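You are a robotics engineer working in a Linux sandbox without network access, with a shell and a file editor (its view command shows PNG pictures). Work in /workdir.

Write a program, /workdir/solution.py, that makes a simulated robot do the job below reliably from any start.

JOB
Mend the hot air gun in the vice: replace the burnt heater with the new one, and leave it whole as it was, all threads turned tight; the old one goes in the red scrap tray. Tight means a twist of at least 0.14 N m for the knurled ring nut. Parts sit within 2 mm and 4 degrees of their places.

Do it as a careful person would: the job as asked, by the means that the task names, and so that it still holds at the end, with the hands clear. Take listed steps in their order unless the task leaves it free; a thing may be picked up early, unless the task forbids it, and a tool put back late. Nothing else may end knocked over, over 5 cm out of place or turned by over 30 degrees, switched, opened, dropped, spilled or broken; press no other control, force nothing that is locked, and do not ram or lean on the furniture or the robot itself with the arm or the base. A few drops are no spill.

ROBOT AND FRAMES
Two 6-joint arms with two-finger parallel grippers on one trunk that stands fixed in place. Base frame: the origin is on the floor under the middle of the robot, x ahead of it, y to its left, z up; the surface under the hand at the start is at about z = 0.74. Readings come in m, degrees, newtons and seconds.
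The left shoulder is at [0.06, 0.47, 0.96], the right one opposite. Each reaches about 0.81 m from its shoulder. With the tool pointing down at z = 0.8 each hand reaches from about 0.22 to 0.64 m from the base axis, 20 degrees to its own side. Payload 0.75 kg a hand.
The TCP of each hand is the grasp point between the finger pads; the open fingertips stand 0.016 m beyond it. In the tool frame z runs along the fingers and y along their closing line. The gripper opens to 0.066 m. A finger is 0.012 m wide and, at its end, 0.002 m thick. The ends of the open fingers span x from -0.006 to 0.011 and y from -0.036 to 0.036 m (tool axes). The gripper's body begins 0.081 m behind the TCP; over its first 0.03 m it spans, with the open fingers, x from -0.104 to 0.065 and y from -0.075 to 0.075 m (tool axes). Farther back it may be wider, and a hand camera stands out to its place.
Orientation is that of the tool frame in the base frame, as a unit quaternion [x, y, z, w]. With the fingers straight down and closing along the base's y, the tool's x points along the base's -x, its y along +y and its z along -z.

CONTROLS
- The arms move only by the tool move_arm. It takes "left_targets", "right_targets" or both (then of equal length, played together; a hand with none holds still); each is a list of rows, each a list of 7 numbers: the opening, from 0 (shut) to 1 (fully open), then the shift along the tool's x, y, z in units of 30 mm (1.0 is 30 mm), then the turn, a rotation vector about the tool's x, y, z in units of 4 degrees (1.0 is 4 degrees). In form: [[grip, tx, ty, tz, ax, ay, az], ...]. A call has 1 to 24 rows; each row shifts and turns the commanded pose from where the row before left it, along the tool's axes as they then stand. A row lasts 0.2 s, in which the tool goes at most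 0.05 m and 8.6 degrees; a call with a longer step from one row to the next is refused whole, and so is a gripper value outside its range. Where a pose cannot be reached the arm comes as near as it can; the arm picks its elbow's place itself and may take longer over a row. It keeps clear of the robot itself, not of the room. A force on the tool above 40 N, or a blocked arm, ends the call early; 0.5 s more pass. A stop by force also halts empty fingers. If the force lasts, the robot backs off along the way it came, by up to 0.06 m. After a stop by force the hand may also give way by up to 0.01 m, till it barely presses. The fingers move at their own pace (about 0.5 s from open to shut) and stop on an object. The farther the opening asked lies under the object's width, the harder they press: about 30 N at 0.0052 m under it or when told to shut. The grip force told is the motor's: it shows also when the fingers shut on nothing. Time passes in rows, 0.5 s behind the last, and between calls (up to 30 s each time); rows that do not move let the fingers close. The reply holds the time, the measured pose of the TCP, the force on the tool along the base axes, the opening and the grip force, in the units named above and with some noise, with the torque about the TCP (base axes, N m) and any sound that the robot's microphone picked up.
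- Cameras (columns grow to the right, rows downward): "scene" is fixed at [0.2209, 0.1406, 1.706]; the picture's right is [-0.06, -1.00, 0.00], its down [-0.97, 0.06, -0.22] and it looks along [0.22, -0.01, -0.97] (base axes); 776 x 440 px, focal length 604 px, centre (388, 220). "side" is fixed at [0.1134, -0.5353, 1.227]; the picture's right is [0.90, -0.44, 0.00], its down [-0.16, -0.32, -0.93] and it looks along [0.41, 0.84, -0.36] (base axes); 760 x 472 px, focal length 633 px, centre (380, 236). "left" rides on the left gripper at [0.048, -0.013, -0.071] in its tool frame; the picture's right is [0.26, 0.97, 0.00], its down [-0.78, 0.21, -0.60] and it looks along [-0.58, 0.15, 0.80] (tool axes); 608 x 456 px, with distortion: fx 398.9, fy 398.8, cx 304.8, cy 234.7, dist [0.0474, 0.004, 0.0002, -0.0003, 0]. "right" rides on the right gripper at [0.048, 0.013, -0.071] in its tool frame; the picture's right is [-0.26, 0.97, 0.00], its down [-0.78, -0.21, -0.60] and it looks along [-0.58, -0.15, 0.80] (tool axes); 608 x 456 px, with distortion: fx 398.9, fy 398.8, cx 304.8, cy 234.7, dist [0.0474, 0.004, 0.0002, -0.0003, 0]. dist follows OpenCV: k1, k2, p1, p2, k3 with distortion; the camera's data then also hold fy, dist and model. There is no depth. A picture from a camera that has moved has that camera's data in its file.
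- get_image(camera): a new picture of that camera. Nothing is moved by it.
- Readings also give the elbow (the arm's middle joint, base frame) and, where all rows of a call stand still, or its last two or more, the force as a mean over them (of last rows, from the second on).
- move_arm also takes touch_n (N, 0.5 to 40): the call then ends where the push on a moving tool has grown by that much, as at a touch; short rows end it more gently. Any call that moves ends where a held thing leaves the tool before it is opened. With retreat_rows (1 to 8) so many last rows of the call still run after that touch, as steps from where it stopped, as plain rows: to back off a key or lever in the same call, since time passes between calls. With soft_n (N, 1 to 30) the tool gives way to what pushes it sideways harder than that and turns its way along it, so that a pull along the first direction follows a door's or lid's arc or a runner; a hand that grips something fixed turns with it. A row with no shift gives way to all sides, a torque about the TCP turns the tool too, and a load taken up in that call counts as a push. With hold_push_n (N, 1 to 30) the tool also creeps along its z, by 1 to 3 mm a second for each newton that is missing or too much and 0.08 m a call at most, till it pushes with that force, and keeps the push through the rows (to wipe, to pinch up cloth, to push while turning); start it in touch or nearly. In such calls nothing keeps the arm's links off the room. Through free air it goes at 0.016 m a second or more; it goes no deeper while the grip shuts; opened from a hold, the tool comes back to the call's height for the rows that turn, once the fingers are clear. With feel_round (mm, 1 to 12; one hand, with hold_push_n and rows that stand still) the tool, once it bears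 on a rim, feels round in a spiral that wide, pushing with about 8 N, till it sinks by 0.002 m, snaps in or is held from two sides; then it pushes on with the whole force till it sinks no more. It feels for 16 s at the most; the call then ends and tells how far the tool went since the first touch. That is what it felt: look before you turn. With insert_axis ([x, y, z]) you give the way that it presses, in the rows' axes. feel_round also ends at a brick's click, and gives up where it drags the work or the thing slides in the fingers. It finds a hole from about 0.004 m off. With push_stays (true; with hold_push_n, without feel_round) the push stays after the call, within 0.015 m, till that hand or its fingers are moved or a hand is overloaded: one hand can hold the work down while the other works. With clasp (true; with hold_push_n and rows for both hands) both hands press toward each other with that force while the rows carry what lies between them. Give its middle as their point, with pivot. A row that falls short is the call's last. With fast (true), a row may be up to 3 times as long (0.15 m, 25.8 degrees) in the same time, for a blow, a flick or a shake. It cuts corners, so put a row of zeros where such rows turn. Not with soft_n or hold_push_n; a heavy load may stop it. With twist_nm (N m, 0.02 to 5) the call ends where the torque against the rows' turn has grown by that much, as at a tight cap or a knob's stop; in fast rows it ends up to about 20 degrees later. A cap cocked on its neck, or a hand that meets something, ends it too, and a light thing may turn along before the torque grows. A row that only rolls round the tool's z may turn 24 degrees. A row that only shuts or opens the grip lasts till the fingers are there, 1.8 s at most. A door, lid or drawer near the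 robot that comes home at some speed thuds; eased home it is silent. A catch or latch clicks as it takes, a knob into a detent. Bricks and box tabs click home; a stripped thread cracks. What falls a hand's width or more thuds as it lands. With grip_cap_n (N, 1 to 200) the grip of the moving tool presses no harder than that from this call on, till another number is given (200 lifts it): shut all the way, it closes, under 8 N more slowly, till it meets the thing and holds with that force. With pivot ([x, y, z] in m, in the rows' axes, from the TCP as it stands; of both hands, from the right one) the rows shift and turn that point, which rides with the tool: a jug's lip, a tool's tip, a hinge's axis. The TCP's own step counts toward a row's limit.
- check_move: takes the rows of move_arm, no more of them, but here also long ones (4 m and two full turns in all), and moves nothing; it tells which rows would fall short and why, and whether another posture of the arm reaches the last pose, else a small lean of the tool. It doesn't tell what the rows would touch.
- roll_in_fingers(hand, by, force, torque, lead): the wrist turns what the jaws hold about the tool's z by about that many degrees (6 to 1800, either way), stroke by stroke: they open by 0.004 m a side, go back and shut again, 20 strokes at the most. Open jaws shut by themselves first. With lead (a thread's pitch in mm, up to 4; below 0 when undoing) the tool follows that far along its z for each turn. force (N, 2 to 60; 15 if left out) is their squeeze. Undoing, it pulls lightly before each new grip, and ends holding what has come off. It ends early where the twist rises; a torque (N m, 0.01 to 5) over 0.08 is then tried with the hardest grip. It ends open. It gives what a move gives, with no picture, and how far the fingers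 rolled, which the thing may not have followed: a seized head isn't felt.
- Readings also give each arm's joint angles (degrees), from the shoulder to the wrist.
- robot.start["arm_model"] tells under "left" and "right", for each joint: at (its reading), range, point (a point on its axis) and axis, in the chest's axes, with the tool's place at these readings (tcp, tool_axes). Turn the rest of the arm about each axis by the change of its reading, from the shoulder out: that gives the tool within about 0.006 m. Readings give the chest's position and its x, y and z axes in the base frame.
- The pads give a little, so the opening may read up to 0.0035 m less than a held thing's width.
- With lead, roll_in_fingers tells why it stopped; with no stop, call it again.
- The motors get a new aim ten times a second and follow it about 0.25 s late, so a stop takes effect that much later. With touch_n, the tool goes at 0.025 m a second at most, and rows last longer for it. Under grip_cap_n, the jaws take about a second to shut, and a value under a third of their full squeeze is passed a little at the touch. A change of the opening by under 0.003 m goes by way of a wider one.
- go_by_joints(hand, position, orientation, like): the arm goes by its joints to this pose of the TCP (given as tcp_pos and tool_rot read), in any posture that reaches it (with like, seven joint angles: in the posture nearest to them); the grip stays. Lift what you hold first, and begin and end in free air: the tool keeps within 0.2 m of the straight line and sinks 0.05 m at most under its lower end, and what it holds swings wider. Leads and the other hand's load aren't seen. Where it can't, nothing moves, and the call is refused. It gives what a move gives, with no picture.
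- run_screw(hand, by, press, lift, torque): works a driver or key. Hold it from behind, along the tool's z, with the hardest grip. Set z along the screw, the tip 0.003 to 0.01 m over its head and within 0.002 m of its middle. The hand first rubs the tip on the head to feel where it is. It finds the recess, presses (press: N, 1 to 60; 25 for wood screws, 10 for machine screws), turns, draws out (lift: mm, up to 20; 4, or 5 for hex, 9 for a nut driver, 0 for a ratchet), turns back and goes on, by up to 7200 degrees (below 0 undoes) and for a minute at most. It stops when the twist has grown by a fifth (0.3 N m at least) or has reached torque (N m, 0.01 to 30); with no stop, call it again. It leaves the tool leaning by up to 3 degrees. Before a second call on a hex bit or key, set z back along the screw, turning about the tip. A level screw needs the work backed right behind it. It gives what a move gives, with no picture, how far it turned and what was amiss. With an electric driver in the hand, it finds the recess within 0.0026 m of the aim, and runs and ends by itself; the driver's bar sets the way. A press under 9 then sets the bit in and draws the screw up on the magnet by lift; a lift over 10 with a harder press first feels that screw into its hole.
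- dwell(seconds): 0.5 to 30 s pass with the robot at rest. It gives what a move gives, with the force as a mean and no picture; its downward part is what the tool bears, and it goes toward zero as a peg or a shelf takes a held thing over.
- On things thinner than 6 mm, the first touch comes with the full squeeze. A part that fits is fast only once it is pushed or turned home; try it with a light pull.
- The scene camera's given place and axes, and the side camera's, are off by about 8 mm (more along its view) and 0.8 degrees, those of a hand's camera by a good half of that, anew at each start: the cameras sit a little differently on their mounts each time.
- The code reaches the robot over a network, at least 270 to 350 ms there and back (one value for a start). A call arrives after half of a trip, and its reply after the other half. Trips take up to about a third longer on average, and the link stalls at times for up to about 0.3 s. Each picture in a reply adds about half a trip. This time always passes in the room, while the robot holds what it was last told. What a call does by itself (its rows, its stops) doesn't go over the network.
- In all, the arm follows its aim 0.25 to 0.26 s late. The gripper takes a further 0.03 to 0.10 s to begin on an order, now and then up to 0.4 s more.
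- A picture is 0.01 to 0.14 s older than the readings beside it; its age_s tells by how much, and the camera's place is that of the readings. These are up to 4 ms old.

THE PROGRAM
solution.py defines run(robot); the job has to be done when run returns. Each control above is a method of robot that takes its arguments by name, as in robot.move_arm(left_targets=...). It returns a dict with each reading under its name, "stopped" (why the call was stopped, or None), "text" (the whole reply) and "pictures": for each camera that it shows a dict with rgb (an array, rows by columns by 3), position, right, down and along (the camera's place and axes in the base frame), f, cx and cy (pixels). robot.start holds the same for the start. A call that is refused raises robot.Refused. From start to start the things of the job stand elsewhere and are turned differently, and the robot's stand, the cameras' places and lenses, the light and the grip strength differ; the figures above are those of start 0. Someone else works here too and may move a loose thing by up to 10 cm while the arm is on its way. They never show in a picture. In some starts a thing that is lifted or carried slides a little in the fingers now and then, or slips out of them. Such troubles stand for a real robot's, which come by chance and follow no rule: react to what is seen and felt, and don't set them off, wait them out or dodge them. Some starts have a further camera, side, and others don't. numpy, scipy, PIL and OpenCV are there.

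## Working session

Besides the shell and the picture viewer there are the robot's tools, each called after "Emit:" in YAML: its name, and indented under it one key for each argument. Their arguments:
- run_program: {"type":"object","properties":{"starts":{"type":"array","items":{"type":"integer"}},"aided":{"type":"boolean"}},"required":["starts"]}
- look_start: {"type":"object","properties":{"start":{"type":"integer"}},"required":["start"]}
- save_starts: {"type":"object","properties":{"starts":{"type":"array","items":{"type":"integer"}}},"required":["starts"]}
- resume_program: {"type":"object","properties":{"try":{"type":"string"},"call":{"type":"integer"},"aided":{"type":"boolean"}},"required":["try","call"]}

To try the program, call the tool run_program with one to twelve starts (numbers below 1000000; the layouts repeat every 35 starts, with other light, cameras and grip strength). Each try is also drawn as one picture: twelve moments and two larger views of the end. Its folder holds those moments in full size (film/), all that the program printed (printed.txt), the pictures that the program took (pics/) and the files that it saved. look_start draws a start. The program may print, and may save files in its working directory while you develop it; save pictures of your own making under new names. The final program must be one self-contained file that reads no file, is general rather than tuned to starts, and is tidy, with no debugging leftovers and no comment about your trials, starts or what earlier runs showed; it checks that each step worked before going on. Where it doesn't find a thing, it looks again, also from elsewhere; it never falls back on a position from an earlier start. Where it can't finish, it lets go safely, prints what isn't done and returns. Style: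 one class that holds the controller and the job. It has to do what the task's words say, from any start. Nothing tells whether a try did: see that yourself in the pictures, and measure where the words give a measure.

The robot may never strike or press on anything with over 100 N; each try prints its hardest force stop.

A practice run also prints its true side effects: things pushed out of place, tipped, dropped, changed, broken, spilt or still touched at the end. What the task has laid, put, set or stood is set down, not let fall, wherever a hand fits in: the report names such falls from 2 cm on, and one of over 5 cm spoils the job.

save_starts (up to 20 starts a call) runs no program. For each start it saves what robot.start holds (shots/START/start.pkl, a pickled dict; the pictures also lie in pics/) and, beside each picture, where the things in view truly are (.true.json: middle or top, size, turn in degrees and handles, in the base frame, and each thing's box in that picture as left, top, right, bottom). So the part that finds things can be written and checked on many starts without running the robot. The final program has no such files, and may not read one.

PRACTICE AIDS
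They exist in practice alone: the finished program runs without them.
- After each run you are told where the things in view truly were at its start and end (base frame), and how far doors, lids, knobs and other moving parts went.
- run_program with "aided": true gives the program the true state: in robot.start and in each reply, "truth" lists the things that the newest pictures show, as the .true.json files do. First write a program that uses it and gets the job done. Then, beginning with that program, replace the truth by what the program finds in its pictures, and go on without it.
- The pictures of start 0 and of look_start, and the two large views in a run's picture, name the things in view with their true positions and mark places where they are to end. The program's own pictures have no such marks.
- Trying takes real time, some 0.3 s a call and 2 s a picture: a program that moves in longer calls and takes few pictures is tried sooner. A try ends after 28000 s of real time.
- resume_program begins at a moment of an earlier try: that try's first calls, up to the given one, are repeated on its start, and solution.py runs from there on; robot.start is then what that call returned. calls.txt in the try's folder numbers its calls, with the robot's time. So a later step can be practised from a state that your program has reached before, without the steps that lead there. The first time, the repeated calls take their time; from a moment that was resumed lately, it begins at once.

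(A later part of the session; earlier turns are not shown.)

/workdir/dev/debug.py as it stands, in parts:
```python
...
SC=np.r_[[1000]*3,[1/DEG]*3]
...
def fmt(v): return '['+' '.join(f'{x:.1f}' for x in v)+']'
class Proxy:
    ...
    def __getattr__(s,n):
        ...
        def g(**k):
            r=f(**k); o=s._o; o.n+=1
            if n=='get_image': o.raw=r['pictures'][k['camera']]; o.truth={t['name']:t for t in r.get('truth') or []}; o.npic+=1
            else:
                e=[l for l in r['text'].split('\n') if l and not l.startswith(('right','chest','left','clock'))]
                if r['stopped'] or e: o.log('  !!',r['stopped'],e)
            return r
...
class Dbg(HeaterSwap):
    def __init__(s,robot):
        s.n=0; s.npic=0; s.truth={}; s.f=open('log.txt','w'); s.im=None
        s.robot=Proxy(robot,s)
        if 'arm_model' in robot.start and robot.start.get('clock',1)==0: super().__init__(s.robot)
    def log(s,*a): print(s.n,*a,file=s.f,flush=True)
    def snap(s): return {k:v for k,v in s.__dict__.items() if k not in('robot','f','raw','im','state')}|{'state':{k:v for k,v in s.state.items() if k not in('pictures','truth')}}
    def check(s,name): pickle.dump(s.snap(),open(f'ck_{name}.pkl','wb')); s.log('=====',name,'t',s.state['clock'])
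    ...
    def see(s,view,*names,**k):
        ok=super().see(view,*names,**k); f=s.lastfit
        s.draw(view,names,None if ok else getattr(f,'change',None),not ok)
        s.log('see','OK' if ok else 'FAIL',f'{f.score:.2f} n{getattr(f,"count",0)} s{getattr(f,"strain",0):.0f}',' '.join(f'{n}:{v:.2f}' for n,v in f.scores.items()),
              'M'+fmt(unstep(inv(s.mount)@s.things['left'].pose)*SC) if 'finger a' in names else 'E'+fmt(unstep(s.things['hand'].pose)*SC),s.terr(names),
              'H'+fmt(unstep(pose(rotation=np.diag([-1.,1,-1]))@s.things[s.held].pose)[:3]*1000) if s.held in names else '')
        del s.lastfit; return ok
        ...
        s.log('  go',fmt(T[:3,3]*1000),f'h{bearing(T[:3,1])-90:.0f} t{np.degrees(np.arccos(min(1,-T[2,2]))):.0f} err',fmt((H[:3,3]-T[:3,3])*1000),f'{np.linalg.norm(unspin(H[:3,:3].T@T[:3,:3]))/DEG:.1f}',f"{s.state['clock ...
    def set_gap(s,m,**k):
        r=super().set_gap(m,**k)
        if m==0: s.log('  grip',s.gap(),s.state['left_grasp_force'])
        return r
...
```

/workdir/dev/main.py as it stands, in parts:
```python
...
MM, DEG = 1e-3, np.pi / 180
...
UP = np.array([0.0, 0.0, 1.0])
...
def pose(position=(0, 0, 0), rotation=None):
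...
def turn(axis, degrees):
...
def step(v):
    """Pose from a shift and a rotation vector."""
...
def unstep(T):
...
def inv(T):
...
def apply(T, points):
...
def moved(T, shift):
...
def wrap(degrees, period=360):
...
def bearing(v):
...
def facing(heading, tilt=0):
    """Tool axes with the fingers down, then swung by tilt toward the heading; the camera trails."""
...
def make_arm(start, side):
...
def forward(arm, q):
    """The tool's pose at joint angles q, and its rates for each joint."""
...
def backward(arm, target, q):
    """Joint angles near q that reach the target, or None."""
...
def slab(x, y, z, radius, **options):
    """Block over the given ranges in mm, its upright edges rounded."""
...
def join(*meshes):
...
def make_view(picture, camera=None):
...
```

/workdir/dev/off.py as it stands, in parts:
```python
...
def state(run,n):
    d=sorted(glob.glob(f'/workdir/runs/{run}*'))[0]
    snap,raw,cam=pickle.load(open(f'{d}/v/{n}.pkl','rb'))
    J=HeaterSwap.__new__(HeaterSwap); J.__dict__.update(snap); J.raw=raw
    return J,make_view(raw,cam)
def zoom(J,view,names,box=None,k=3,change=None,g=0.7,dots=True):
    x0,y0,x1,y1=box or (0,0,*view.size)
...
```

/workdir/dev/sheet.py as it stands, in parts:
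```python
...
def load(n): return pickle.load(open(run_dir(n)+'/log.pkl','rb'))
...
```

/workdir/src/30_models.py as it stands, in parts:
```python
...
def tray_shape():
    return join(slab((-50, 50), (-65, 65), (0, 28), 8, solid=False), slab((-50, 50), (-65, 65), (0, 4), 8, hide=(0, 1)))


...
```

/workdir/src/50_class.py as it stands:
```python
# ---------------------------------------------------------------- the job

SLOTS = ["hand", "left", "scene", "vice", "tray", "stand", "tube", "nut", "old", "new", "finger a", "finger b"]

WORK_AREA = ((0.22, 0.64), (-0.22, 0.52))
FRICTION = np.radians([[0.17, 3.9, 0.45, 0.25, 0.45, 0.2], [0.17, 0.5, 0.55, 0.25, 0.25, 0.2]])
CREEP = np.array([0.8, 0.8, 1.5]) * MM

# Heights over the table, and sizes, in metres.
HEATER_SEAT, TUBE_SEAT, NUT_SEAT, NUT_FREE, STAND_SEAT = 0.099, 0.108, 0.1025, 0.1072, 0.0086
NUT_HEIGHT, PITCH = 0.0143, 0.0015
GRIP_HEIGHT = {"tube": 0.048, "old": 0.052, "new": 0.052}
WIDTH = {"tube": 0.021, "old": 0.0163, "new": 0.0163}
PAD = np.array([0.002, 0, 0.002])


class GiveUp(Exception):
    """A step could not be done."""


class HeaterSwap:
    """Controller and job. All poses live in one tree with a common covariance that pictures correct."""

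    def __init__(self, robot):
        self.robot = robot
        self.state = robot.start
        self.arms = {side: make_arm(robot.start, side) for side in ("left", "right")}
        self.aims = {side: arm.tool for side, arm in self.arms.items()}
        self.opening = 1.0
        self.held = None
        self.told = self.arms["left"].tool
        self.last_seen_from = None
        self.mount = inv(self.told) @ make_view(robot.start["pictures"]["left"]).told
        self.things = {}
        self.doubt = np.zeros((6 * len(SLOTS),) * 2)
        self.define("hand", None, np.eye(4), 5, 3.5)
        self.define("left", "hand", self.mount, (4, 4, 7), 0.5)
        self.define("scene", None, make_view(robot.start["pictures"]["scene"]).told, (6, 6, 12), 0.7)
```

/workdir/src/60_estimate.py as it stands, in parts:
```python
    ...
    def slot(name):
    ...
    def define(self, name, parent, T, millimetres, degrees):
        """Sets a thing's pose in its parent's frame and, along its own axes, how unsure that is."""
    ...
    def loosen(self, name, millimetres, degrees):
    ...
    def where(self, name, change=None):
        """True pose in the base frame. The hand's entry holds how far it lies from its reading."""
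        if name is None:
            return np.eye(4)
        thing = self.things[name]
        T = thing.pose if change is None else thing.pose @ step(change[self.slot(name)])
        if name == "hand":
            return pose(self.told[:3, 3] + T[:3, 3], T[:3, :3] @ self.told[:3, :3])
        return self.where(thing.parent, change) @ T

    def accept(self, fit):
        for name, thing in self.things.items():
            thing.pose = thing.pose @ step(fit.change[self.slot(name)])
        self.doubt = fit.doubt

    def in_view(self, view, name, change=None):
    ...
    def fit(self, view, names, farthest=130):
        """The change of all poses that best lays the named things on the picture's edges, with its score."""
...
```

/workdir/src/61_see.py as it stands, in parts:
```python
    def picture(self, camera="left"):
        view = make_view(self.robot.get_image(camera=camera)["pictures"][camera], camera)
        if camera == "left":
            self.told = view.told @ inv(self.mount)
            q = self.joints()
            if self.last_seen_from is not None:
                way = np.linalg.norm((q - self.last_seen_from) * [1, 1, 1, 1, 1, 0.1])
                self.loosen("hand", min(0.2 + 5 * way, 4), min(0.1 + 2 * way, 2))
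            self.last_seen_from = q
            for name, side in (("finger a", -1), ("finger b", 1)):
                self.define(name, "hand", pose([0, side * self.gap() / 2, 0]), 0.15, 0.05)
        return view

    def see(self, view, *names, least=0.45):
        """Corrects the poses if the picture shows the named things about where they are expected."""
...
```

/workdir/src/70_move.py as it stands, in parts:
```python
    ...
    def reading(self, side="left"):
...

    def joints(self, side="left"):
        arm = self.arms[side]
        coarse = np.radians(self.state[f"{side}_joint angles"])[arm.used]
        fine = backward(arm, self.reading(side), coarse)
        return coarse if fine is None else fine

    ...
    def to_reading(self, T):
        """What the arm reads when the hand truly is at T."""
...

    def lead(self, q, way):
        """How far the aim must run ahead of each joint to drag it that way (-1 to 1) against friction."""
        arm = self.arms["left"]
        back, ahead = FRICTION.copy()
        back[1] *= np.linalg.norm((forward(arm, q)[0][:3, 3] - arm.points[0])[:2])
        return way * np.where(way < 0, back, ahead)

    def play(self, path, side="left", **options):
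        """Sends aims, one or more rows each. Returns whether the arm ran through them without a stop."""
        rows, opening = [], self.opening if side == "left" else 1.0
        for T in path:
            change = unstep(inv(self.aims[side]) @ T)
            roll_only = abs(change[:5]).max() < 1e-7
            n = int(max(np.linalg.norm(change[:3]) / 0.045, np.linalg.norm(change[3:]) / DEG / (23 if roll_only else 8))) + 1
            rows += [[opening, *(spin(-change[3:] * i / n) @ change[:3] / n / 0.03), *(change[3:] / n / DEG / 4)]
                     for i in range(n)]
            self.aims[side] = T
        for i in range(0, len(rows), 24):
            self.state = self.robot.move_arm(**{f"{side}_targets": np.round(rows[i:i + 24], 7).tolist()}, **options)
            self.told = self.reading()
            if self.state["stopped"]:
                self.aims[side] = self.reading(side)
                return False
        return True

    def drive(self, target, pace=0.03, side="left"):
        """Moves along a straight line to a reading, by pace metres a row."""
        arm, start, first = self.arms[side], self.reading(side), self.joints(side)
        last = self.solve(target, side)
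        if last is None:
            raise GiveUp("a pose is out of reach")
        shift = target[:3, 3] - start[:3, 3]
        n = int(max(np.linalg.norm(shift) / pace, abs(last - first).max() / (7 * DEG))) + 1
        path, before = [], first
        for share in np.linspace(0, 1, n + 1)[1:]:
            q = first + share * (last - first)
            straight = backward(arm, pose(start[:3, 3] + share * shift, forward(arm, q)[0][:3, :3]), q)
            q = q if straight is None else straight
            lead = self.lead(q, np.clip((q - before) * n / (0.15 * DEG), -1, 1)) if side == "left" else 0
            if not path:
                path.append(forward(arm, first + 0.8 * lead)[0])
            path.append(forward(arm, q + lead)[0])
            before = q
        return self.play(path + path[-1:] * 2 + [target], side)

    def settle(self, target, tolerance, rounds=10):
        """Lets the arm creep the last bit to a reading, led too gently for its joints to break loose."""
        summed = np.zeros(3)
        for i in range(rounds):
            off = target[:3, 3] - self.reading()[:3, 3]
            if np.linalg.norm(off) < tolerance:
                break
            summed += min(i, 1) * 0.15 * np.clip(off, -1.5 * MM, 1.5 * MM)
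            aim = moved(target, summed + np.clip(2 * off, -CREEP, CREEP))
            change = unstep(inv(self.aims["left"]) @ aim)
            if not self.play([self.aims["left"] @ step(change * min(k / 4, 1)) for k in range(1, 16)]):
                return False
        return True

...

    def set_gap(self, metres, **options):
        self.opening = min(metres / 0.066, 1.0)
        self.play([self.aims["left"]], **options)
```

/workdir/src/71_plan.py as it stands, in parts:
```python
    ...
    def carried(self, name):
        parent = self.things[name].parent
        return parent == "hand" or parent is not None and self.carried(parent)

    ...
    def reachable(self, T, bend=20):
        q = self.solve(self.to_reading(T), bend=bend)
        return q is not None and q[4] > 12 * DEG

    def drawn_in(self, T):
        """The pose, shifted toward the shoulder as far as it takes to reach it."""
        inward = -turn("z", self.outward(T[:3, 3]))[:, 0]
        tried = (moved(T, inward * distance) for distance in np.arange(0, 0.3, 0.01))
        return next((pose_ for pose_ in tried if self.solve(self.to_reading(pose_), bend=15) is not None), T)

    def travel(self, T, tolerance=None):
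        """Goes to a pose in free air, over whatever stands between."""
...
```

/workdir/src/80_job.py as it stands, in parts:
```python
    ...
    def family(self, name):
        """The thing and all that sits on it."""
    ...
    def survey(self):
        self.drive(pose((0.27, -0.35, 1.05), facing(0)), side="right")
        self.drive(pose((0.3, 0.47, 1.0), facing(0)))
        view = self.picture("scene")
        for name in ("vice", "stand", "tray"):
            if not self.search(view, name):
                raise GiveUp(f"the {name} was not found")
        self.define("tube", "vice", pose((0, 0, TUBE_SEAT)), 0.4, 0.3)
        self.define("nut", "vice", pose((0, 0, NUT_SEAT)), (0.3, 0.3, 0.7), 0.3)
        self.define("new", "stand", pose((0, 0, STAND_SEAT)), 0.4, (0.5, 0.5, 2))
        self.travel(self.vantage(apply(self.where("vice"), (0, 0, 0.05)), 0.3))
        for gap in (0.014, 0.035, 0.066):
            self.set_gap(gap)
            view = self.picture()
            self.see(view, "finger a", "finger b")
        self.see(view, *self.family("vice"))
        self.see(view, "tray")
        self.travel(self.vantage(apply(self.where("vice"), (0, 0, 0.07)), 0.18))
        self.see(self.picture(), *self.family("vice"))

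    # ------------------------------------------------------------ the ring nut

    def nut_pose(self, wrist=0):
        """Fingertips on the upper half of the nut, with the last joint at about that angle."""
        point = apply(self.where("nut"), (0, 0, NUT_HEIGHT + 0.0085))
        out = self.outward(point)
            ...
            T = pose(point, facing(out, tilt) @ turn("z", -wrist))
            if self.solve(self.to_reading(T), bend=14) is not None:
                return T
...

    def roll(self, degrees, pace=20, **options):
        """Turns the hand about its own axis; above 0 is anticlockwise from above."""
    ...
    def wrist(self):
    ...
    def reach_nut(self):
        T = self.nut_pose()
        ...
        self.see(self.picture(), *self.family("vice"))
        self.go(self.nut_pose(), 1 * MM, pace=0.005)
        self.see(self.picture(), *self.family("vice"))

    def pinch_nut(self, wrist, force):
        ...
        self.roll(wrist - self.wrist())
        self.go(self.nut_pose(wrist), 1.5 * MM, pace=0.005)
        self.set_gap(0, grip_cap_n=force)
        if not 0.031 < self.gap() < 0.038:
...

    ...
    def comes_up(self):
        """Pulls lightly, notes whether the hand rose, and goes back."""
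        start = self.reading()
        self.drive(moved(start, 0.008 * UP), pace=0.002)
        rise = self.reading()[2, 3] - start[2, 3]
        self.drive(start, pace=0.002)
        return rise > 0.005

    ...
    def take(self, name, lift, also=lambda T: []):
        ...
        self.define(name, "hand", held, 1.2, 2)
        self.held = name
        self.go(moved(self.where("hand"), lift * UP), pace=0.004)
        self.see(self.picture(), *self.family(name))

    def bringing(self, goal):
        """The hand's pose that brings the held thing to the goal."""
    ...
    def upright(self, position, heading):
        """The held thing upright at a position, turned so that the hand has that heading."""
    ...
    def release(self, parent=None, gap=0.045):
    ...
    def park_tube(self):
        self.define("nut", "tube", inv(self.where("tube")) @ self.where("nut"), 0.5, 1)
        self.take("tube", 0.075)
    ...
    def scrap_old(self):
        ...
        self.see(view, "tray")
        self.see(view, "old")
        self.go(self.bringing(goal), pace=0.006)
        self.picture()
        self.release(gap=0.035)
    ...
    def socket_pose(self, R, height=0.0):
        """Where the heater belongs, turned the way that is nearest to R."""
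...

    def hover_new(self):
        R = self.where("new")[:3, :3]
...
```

View /workdir/pics/z.png

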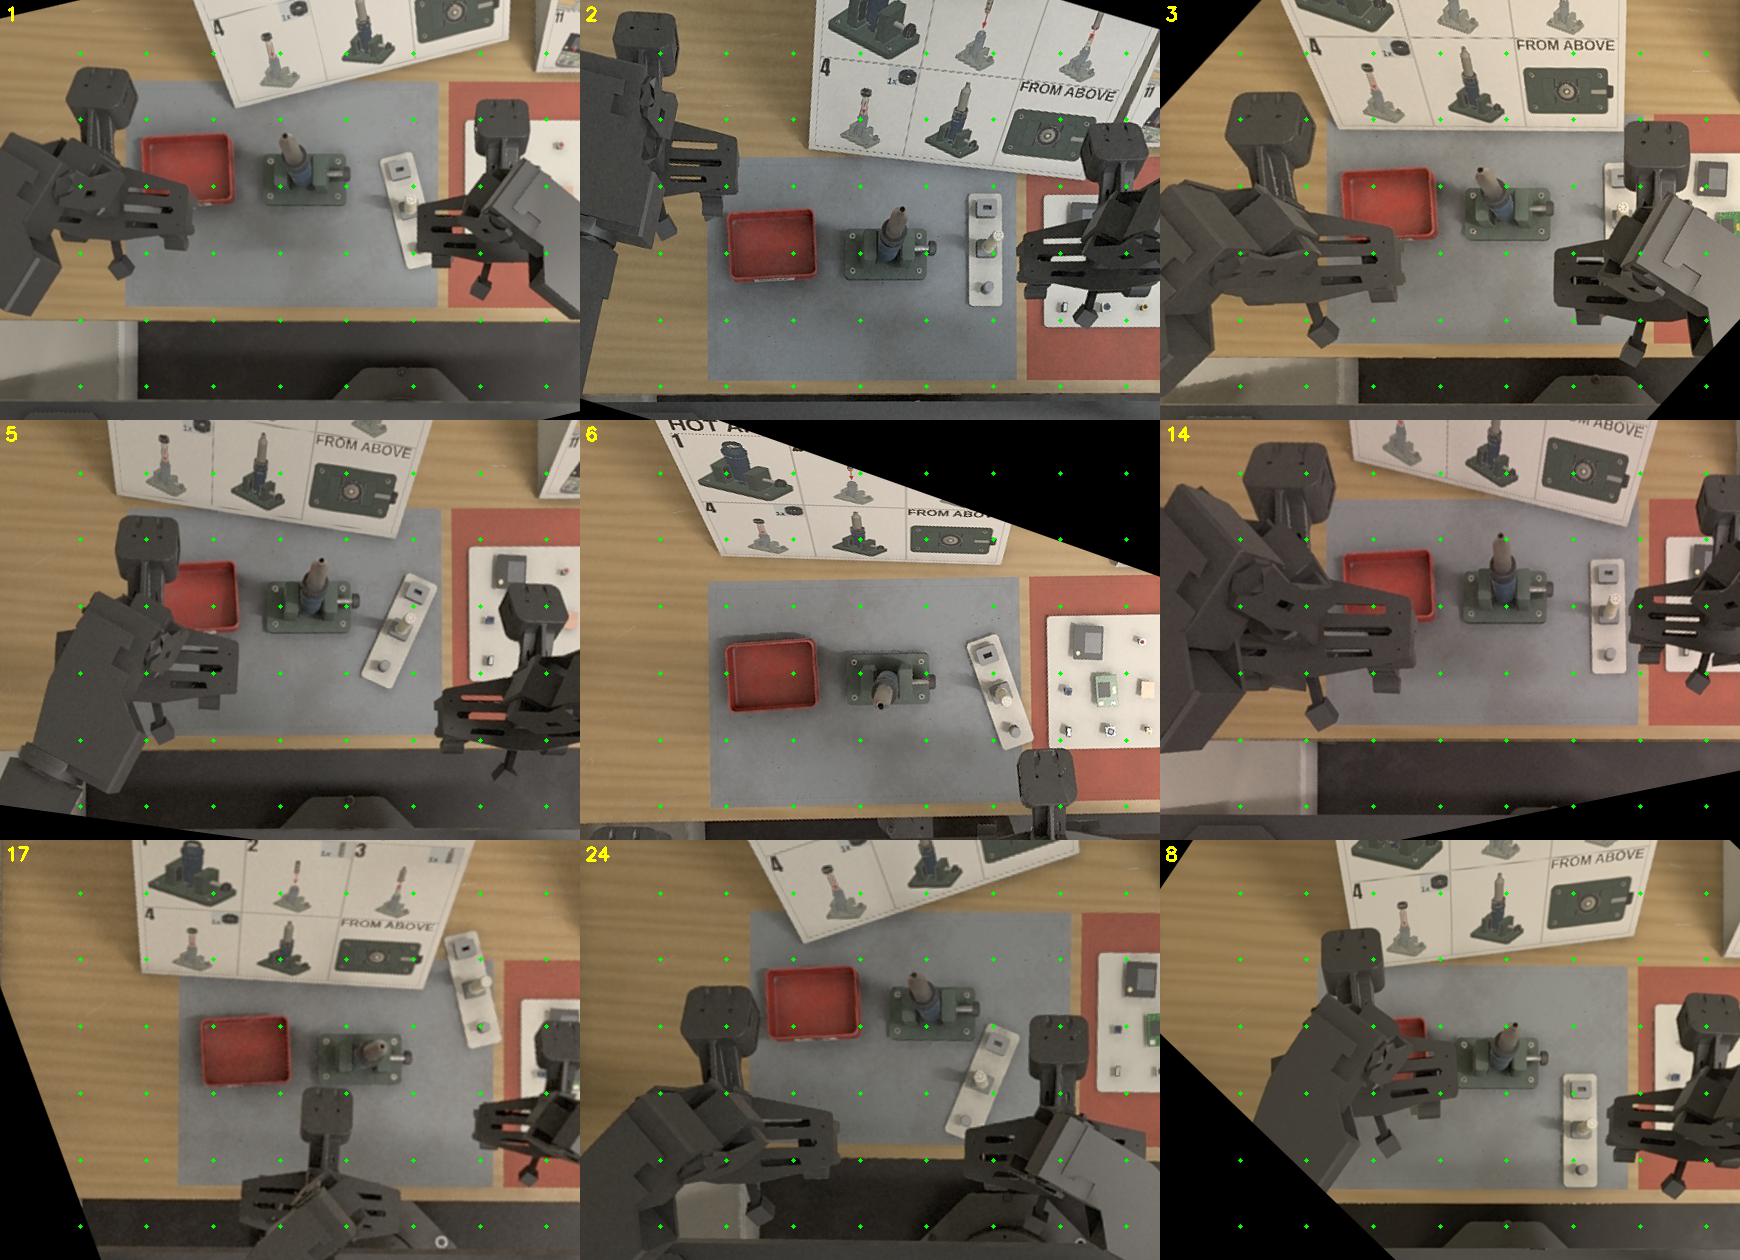

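```bash
cd /workdir; cp -r src src_v1; python3 - <<'E'
import re
def sub(f,a,b,n=1):
    s=open(f).read(); assert a in s,(f,a); open(f,'w').write(s.replace(a,b,n))
open('src/50_class.py','w').write('''# ---------------------------------------------------------------- the job

SLOTS = ["joints", "hand", "left", "scene", "vice", "tray", "stand", "tube", "nut", "old", "new", "finger a", "finger b"]

WORK_AREA = ((0.22, 0.64), (-0.22, 0.52))
FRICTION = np.radians([[0.17, 3.9, 0.45, 0.25, 0.45, 0.2], [0.17, 0.5, 0.55, 0.25, 0.25, 0.2]])
CREEP = 0.8 * MM

# Heights over the table, and sizes, in metres.
HEATER_SEAT, TUBE_SEAT, NUT_SEAT, NUT_FREE, STAND_SEAT = 0.099, 0.108, 0.1025, 0.1072, 0.0086
NUT_HEIGHT, PITCH = 0.0143, 0.0015
GRIP_HEIGHT = {"tube": 0.048, "old": 0.052, "new": 0.052}
WIDTH = {"tube": 0.021, "old": 0.0163, "new": 0.0163}
PAD = np.array([0.002, 0, 0.002])


class GiveUp(Exception):
    """A step could not be done."""


class HeaterSwap:
    """Controller and job. All poses live in one tree with a common covariance that pictures correct."""

    def __init__(self, robot):
        self.robot = robot
        self.state = robot.start
        self.arms = {side: make_arm(robot.start, side) for side in ("left", "right")}
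        self.aims = {side: arm.tool for side, arm in self.arms.items()}
        self.opening = 1.0
        self.held = None
        self.q = self.last_seen_from = self.joints()
        self.offsets = np.zeros(6)
        self.mount = inv(self.arms["left"].tool) @ make_view(robot.start["pictures"]["left"]).told
        self.things = {}
        self.doubt = np.zeros((6 * len(SLOTS),) * 2)
        self.define("hand", "joints", np.eye(4), 1.5, 0.2)
        self.define("left", "hand", self.mount, (4, 4, 7), 0.5)
        self.define("scene", None, make_view(robot.start["pictures"]["scene"]).told, (6, 6, 12), 0.7)
        # Each joint may be off by degrees, but together they leave the TCP within millimetres over the table.
        rates = forward(self.arms["left"], self.solve(pose((0.45, 0.15, 0.85), facing(-40))))[1][:3] / (7 * MM)
        self.doubt[:6, :6] = np.linalg.inv(np.diag(np.radians([2, 2, 2, 4, 4, 4]) ** -2) + rates.T @ rates)
''')
f='src/60_estimate.py'
sub(f,'''        """True pose in the base frame. The hand's entry holds how far it lies from its reading."""
        if name is None:
            return np.eye(4)
        thing = self.things[name]
        T = thing.pose if change is None else thing.pose @ step(change[self.slot(name)])
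        if name == "hand":
            return pose(self.told[:3, 3] + T[:3, 3], T[:3, :3] @ self.told[:3, :3])
        return''','''        """True pose in the base frame, if need be after a change of all estimates."""
        if name is None:
            return np.eye(4)
        if name == "joints":
            return forward(self.arms["left"], self.q + self.offsets + (0 if change is None else change[:6]))[0]
        thing = self.things[name]
        T = thing.pose if change is None else thing.pose @ step(change[self.slot(name)])
        return''')
sub(f,'''        self.doubt = fit.doubt
''','''        self.offsets = self.offsets + fit.change[:6]
        self.doubt = fit.doubt
''')
f='src/61_see.py'
sub(f,'''            self.told = view.told @ inv(self.mount)
            q = self.joints()
            if self.last_seen_from is not None:
                way = np.linalg.norm((q - self.last_seen_from) * [1, 1, 1, 1, 1, 0.1])
                self.loosen("hand", min(0.2 + 5 * way, 4), min(0.1 + 2 * way, 2))
            self.last_seen_from = q
''','''            self.q = self.joints(T=view.told @ inv(self.mount))
            way = np.linalg.norm((self.q - self.last_seen_from) * [1, 1, 1, 1, 1, 0.1])
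            self.doubt[:6, :6] += np.diag(min(0.025 + 0.3 * way, 0.5) * np.radians([1, 1, 1, 3, 3, 3])) ** 2
            self.last_seen_from = self.q
''')
f='src/70_move.py'
s=open(f).read()
a=s.index('    def joints('); b=s.index('    def lead(')
s=s[:a]+'''    def joints(self, side="left", T=None):
        arm = self.arms[side]
        coarse = np.radians(self.state[f"{side}_joint angles"])[arm.used]
        fine = backward(arm, self.reading(side) if T is None else T, coarse)
        return coarse if fine is None else fine

    def gap(self):
        return self.state["left_finger_gap"]

    def solve(self, target, side="left"):
        """Joint angles for a pose with the elbow up and the wrist bent down, or None."""
        arm = self.arms[side]
        outward = bearing(target[:3, 3] - arm.points[0])
        q = backward(arm, target, np.radians([-outward, 25, 80, 0, 70, bearing(target[:3, 1]) - 90 - outward]))
        return None if q is None else np.r_[q[:5], wrap(q[5], 2 * np.pi)]

    def posture(self, T, bend=8):
        """Joint readings at which the hand truly is at T, with elbow and wrist bent at least so much, or None."""
        q, limits = self.solve(T @ inv(self.things["hand"].pose)), self.arms["left"].limits
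        if q is None:
            return None
        q = q - self.offsets
        inside = (q > limits[:, 0] + 4 * DEG) & (q < limits[:, 1] - 4 * DEG)
        return q if inside.all() and min(q[2], q[4]) > bend * DEG else None

    def need_posture(self, T):
        q = self.posture(T)
        if q is None:
            raise GiveUp("a pose is out of reach")
        return q

'''+s[b:]
s=s.replace("self.told = self.reading()\n","self.q = self.joints()\n")
s=s.replace('''    def drive(self, target, pace=0.03, side="left"):
        """Moves along a straight line to a reading, by pace metres a row."""
        arm, start, first = self.arms[side], self.reading(side), self.joints(side)
        last = self.solve(target, side)
        if last is None:
            raise GiveUp("a pose is out of reach")
''','''    def drive(self, last, pace=0.03, side="left"):
        """Moves along a straight line to these joint readings, by pace metres a row."""
        arm, start, first = self.arms[side], self.reading(side), self.joints(side)
        target = forward(arm, last)[0]
''')
a=s.index('    def settle('); b=s.index('    def set_gap(')
s=s[:a]+'''    def nudge(self, T, sink=0.0, rows=10):
        """Lets the hand creep sideways toward T, led too gently for its joints to break loose, and sink a bit."""
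        target, here = forward(self.arms["left"], self.need_posture(T))[0], self.reading()[:3, 3]
        off = (target[:3, 3] - here) * [1, 1, 0]
        # What stays off for long is taken for an error in the reckoned aim.
        start = self.aims["left"] = moved(self.aims["left"], -0.02 * rows * np.clip(off, -1.5 * MM, 1.5 * MM))
        aim = moved(target, np.clip(2 * off, -CREEP, CREEP))
        aim[2, 3] = max(start[2, 3] - sink, here[2] - 0.008)
        change = unstep(inv(start) @ aim)
        return self.play([start @ step(change * min(k / 5, 1)) for k in range(1, rows + 1)])

    def go(self, T, tolerance=None, pace=0.03):
        """Takes the hand to a true pose; with a tolerance, that closely from side to side."""
        off = unstep(inv(self.where("hand")) @ T)
        if not (tolerance and np.linalg.norm(off * [1, 1, 1, 0.1, 0.1, 0.1]) < 2.5 * MM):
            if not self.drive(self.need_posture(T), pace):
                return False
        for _ in range(8 if tolerance else 0):
            off = T[:3, 3] - self.where("hand")[:3, 3]
            if np.linalg.norm(off * [1, 1, 0.4]) < tolerance or not self.nudge(T, -0.7 * off[2]):
                break
        return not self.state["stopped"]

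'''+s[b:]
open(f,'w').write(s)
f='src/71_plan.py'
sub(f,'''        parent = self.things[name].parent
        return parent == "hand" or parent is not None and self.carried(parent)''','''        return self.held is not None and name in self.family(self.held)''')
sub(f,'''        q = self.solve(self.to_reading(T), bend=bend)
        return q is not None and q[4] > 12 * DEG''','''        return self.posture(T, bend) is not None''')
sub(f,'''self.solve(self.to_reading(pose_), bend=15) is not None''','''self.reachable(pose_, 15)''')
f='src/80_job.py'
sub(f,'''        self.drive(pose((0.27, -0.35, 1.05), facing(0)), side="right")
        self.drive(pose((0.3, 0.47, 1.0), facing(0)))''','''        self.drive(self.solve(pose((0.27, -0.35, 1.05), facing(0)), "right"), side="right")
        self.go(pose((0.3, 0.47, 1.0), facing(0)))''')
sub(f,"self.solve(self.to_reading(T), bend=14) is not None","self.reachable(T, 14)")
sub(f,'''        self.go(self.nut_pose(wrist), 1.5 * MM, pace=0.005)
''','''        self.see(self.picture(), *self.family("vice"))
        self.go(self.nut_pose(wrist), 1.5 * MM, pace=0.005)
''')
sub(f,'''        self.go(self.nut_pose(), 1 * MM, pace=0.005)
        self.see(self.picture(), *self.family("vice"))
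''','''        self.go(self.nut_pose(), pace=0.005)
''')
sub(f,'''        start = self.reading()
        self.drive(moved(start, 0.008 * UP), pace=0.002)
        rise = self.reading()[2, 3] - start[2, 3]
        self.drive(start, pace=0.002)
''','''        start, q = self.where("hand"), self.q
        self.drive(backward(self.arms["left"], moved(self.reading(), 0.008 * UP), q), pace=0.002)
        rise = self.where("hand")[2, 3] - start[2, 3]
        self.drive(q, pace=0.002)
''')
sub(f,"inv(self.where(\"tube\")) @ self.where(\"nut\"), 0.5, 1)","inv(self.where(\"tube\")) @ self.where(\"nut\"), 0.5, 1)")
sub(f,'''        self.held = name
''','''        self.held = name
        if name == "tube":
            self.define("nut", "tube", pose((0, 0, NUT_SEAT - TUBE_SEAT)), 0.4, 0.5)
''')
s=open(f).read()
a=s.index('    def hover_new(')
s=s[:a]+'''    def watch(self):
        view = self.picture()
        self.see(view, *self.family(self.held))
        self.see(view, *self.family("vice"))

    def guide(self, seat, height, tolerance, stride):
        """Steers the held thing over its seat by the camera as it sinks to a height. Tells whether it got there."""
        lowest, idle = np.inf, 0
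        while True:
            self.watch()
            off = self.where(self.held)[:3, 3] - seat()[:3, 3]
            above = off[2] - height
            idle = 0 if above < lowest - 0.5 * MM else idle + 1
            lowest = min(lowest, above)
            if idle > 8 or above < 1.2 * MM and np.linalg.norm(off[:2]) < tolerance:
                return above < 1.2 * MM
            self.nudge(moved(self.bringing(seat()), off[2] * UP), np.clip(above, 0, stride))

    def insert(self, seat, gates):
        """Lowers the held thing to its seat, lining it up just above each (height, play) at which it must enter."""
        self.travel(self.bringing(moved(seat(), (gates[0][0] + 0.02) * UP)))
        self.watch()
        for dither in np.array([(0, 0, 0), (0, 0, 0), (1, 0, 0), (-1, 0, 0), (0, 1, 0), (0, -1, 0)]) * 0.7 * MM:
            height = self.where(self.held)[2, 3] - seat()[2, 3]
            ahead = [gate for gate in gates if gate[0] < height + 0.003] or gates[-1:]
            self.go(self.bringing(moved(seat(), dither + (ahead[0][0] + 0.008) * UP)), pace=0.004)
            stages = [(level + 0.003, play, 0.007) for level, play in ahead] + [(0, 0.003, 0.003)]
            if all(self.guide(lambda: moved(seat(), dither), *stage) for stage in stages):
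                return
        raise GiveUp(f"the {self.held} did not go into its seat")

    def push_home(self):
        self.play([moved(self.aims["left"], (self.reading()[2, 3] - depth - self.aims["left"][2, 3]) * UP)
                   for depth in (0.006, 0.008, 0.01, 0.012, 0.014, 0.014, 0.014, 0.009, 0.004, 0)])

    def seat_new(self):
        R = self.where("new")[:3, :3]
        self.insert(lambda: self.socket_pose(R), [(0.007, 0.5 * MM)])
        self.push_home()
        self.release("vice")
        self.see(self.picture(), *self.family("vice"))
        self.back_off()

    def back_off(self):
        hand = self.where("hand")
        self.go(self.drawn_in(moved(hand, -0.05 * hand[:3, 2])), pace=0.012)

    def refit_tube(self):
        self.take("tube", 0.03, lambda T: [self.over_gun(T, h) for h in (0, 0.085)])
        R = self.upright(np.zeros(3), self.outward(self.where("vice")[:3, 3]))[:3, :3]
        self.insert(lambda: pose(apply(self.where("vice"), (0, 0, TUBE_SEAT)), R), [(0.0625, 1.2 * MM), (0.0085, 0.6 * MM)])
        self.push_home()
        self.release("vice")
        self.define("nut", "vice", pose((0, 0, NUT_FREE)), (0.4, 0.4, 1.5), 1)
        self.see(self.picture(), *self.family("vice"))

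    def over_gun(self, T, height):
        """The hand's pose over the gun, facing outward, if it holds the tube as it would at T."""
        seat, tube = apply(self.where("vice"), (0, 0, TUBE_SEAT + height)), self.where("tube")
        R = turn("z", self.outward(seat) - bearing(T[:3, 1]) + 90)
        return pose(seat, R @ tube[:3, :3]) @ inv(tube) @ T

    STEPS = ("survey", "undo_nut", "park_tube", "scrap_old", "take_new", "seat_new", "refit_tube")
'''
s=s.replace('''        self.see(view, "tray")
        self.see(view, "old")
''','''        self.see(view, "old")
        self.see(view, "tray", "vice")
''')
open(f,'w').write(s)
f='src/30_models.py'
sub(f,'''    return join(slab((-50, 50), (-65, 65), (0, 28), 8, solid=False), slab((-50, 50), (-65, 65), (0, 4), 8, hide=(0, 1)))''',
'''    walls = [slab(x, y, (0, 28), 0.05, hide=(-1, 0, 1)) for x, y in (
        ((-50, -47), (-60, 60)), ((47, 50), (-60, 60)), ((-45, 45), (-65, -62)), ((-45, 45), (62, 65)))]
    return join(slab((-50, 50), (-65, 65), (0, 28), 8, solid=False), slab((-50, 50), (-65, 65), (0, 4), 8, hide=(0, 1)), *walls)''')
f='dev/debug.py'
sub(f,"'E'+fmt(unstep(s.things['hand'].pose)*SC)","'D'+fmt(s.offsets/DEG)+fmt(s.things['hand'].pose[:3,3]*1000)")
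sub(f,"'M'+fmt(unstep(inv(s.mount)@s.things['left'].pose)*SC)","'M'+fmt(unstep(inv(s.mount)@s.things['left'].pose)*SC)")
sub(f,"                e=[l for","                o.moves.append((o.n,n,dict(o.aims),{k:v for k,v in r.items() if k.startswith('left') or k in('clock','stopped')}))\n                e=[l for")
sub(f,"s.n=0; s.npic=0;","s.moves=[]; s.drives=[]; s.n=0; s.npic=0;")
sub(f,"('robot','f','raw','im','state')","('robot','f','raw','im','state','moves','drives')")
sub(f,"    def set_gap(s,m,**k):",'''    def drive(s,last,pace=0.03,side='left'):
        q=s.q; r=super().drive(last,pace,side)
        if side=='left': s.drives.append((s.n,q,last,s.q,s.held,pace))
        return r
    def nudge(s,T,sink=0,*a,**k):
        e0=s.where('hand')[:3,3]-T[:3,3]; z=s.reading()[2,3]
        r=super().nudge(T,sink,*a,**k); s.log('    nudge',fmt(e0*1000),'->',fmt((s.where('hand')[:3,3]-T[:3,3])*1000),f"aimz {(s.aims['left'][2,3]-s.reading()[2,3])*1000:.1f} F",fmt(s.state['left_wrist_force']),
            'rel'+fmt(apply(inv(s.where('vice')),s.where(s.held)[:3,3])*1000) if s.held else ''); return r
    def set_gap(s,m,**k):''')
sub(f,"    return J\n","    pickle.dump((J.moves,J.drives,J.arms['left']),open('moves.pkl','wb'))\n    return J\n")
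E
cat > solution.py <<'E'
import sys; sys.path.insert(0,'/workdir/dev')
from debug import *
def tq(J): return J.state['left_wrist_torque'][2]
def exp(J):
    J.check('exp')
    J.reach_nut()
    for k in range(5):
        J.pinch_nut(160,8)
        o=[]
        for i in range(4):
            J.roll(-80,pace=16); o.append((round(J.wrist()),tq(J)))
        J.log('stroke',o,J.gap(),J.state['left_grasp_force'])
        nut=J.things['nut']; nut.pose[2,3]=max(nut.pose[2,3]-PITCH*320/360,NUT_SEAT); J.loosen('nut',(0,0,1),0)
    J.check('caps')
    for cap in (5,12,16,22,30):
        J.pinch_nut(30,cap); o=[]
        for i in range(8):
            J.roll(-1.0,pace=0.5); o.append((round(J.wrist(),1),tq(J)))
        J.roll(-15,pace=3); o.append((round(J.wrist(),1),tq(J)))
        J.log('cap',cap,o,J.state['left_grasp_force'])
        J.set_gap(0.05)
        J.pinch_nut(0,30); o=[]
        for i in range(6):
            J.roll(1.0,pace=0.5); o.append((round(J.wrist(),1),tq(J)))
        J.log('  undo',o)
def run(robot): play(robot,None,list(Dbg.STEPS)+[exp])
E
python3 dev/build.py; cat > /tmp/a.py <<'E'
import sys; sys.path.insert(0,'/workdir/dev')
from off import *
class R: start=pickle.load(open('/workdir/shots/0/start.pkl','rb'))
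J=HeaterSwap(R); print(np.sqrt(np.diag(J.doubt)[:6])/DEG, J.where('hand')[:3,3], J.posture(pose((0.3,0.47,1.0),facing(0)))/DEG)
E
python3 /tmp/a.py
```

```text
[1.3 1.1 1.6 3.3 2.5 4. ] [0.4 0.3 1.1] [  0.1 -21.3 123.1   0.   78.2   0. ]
```

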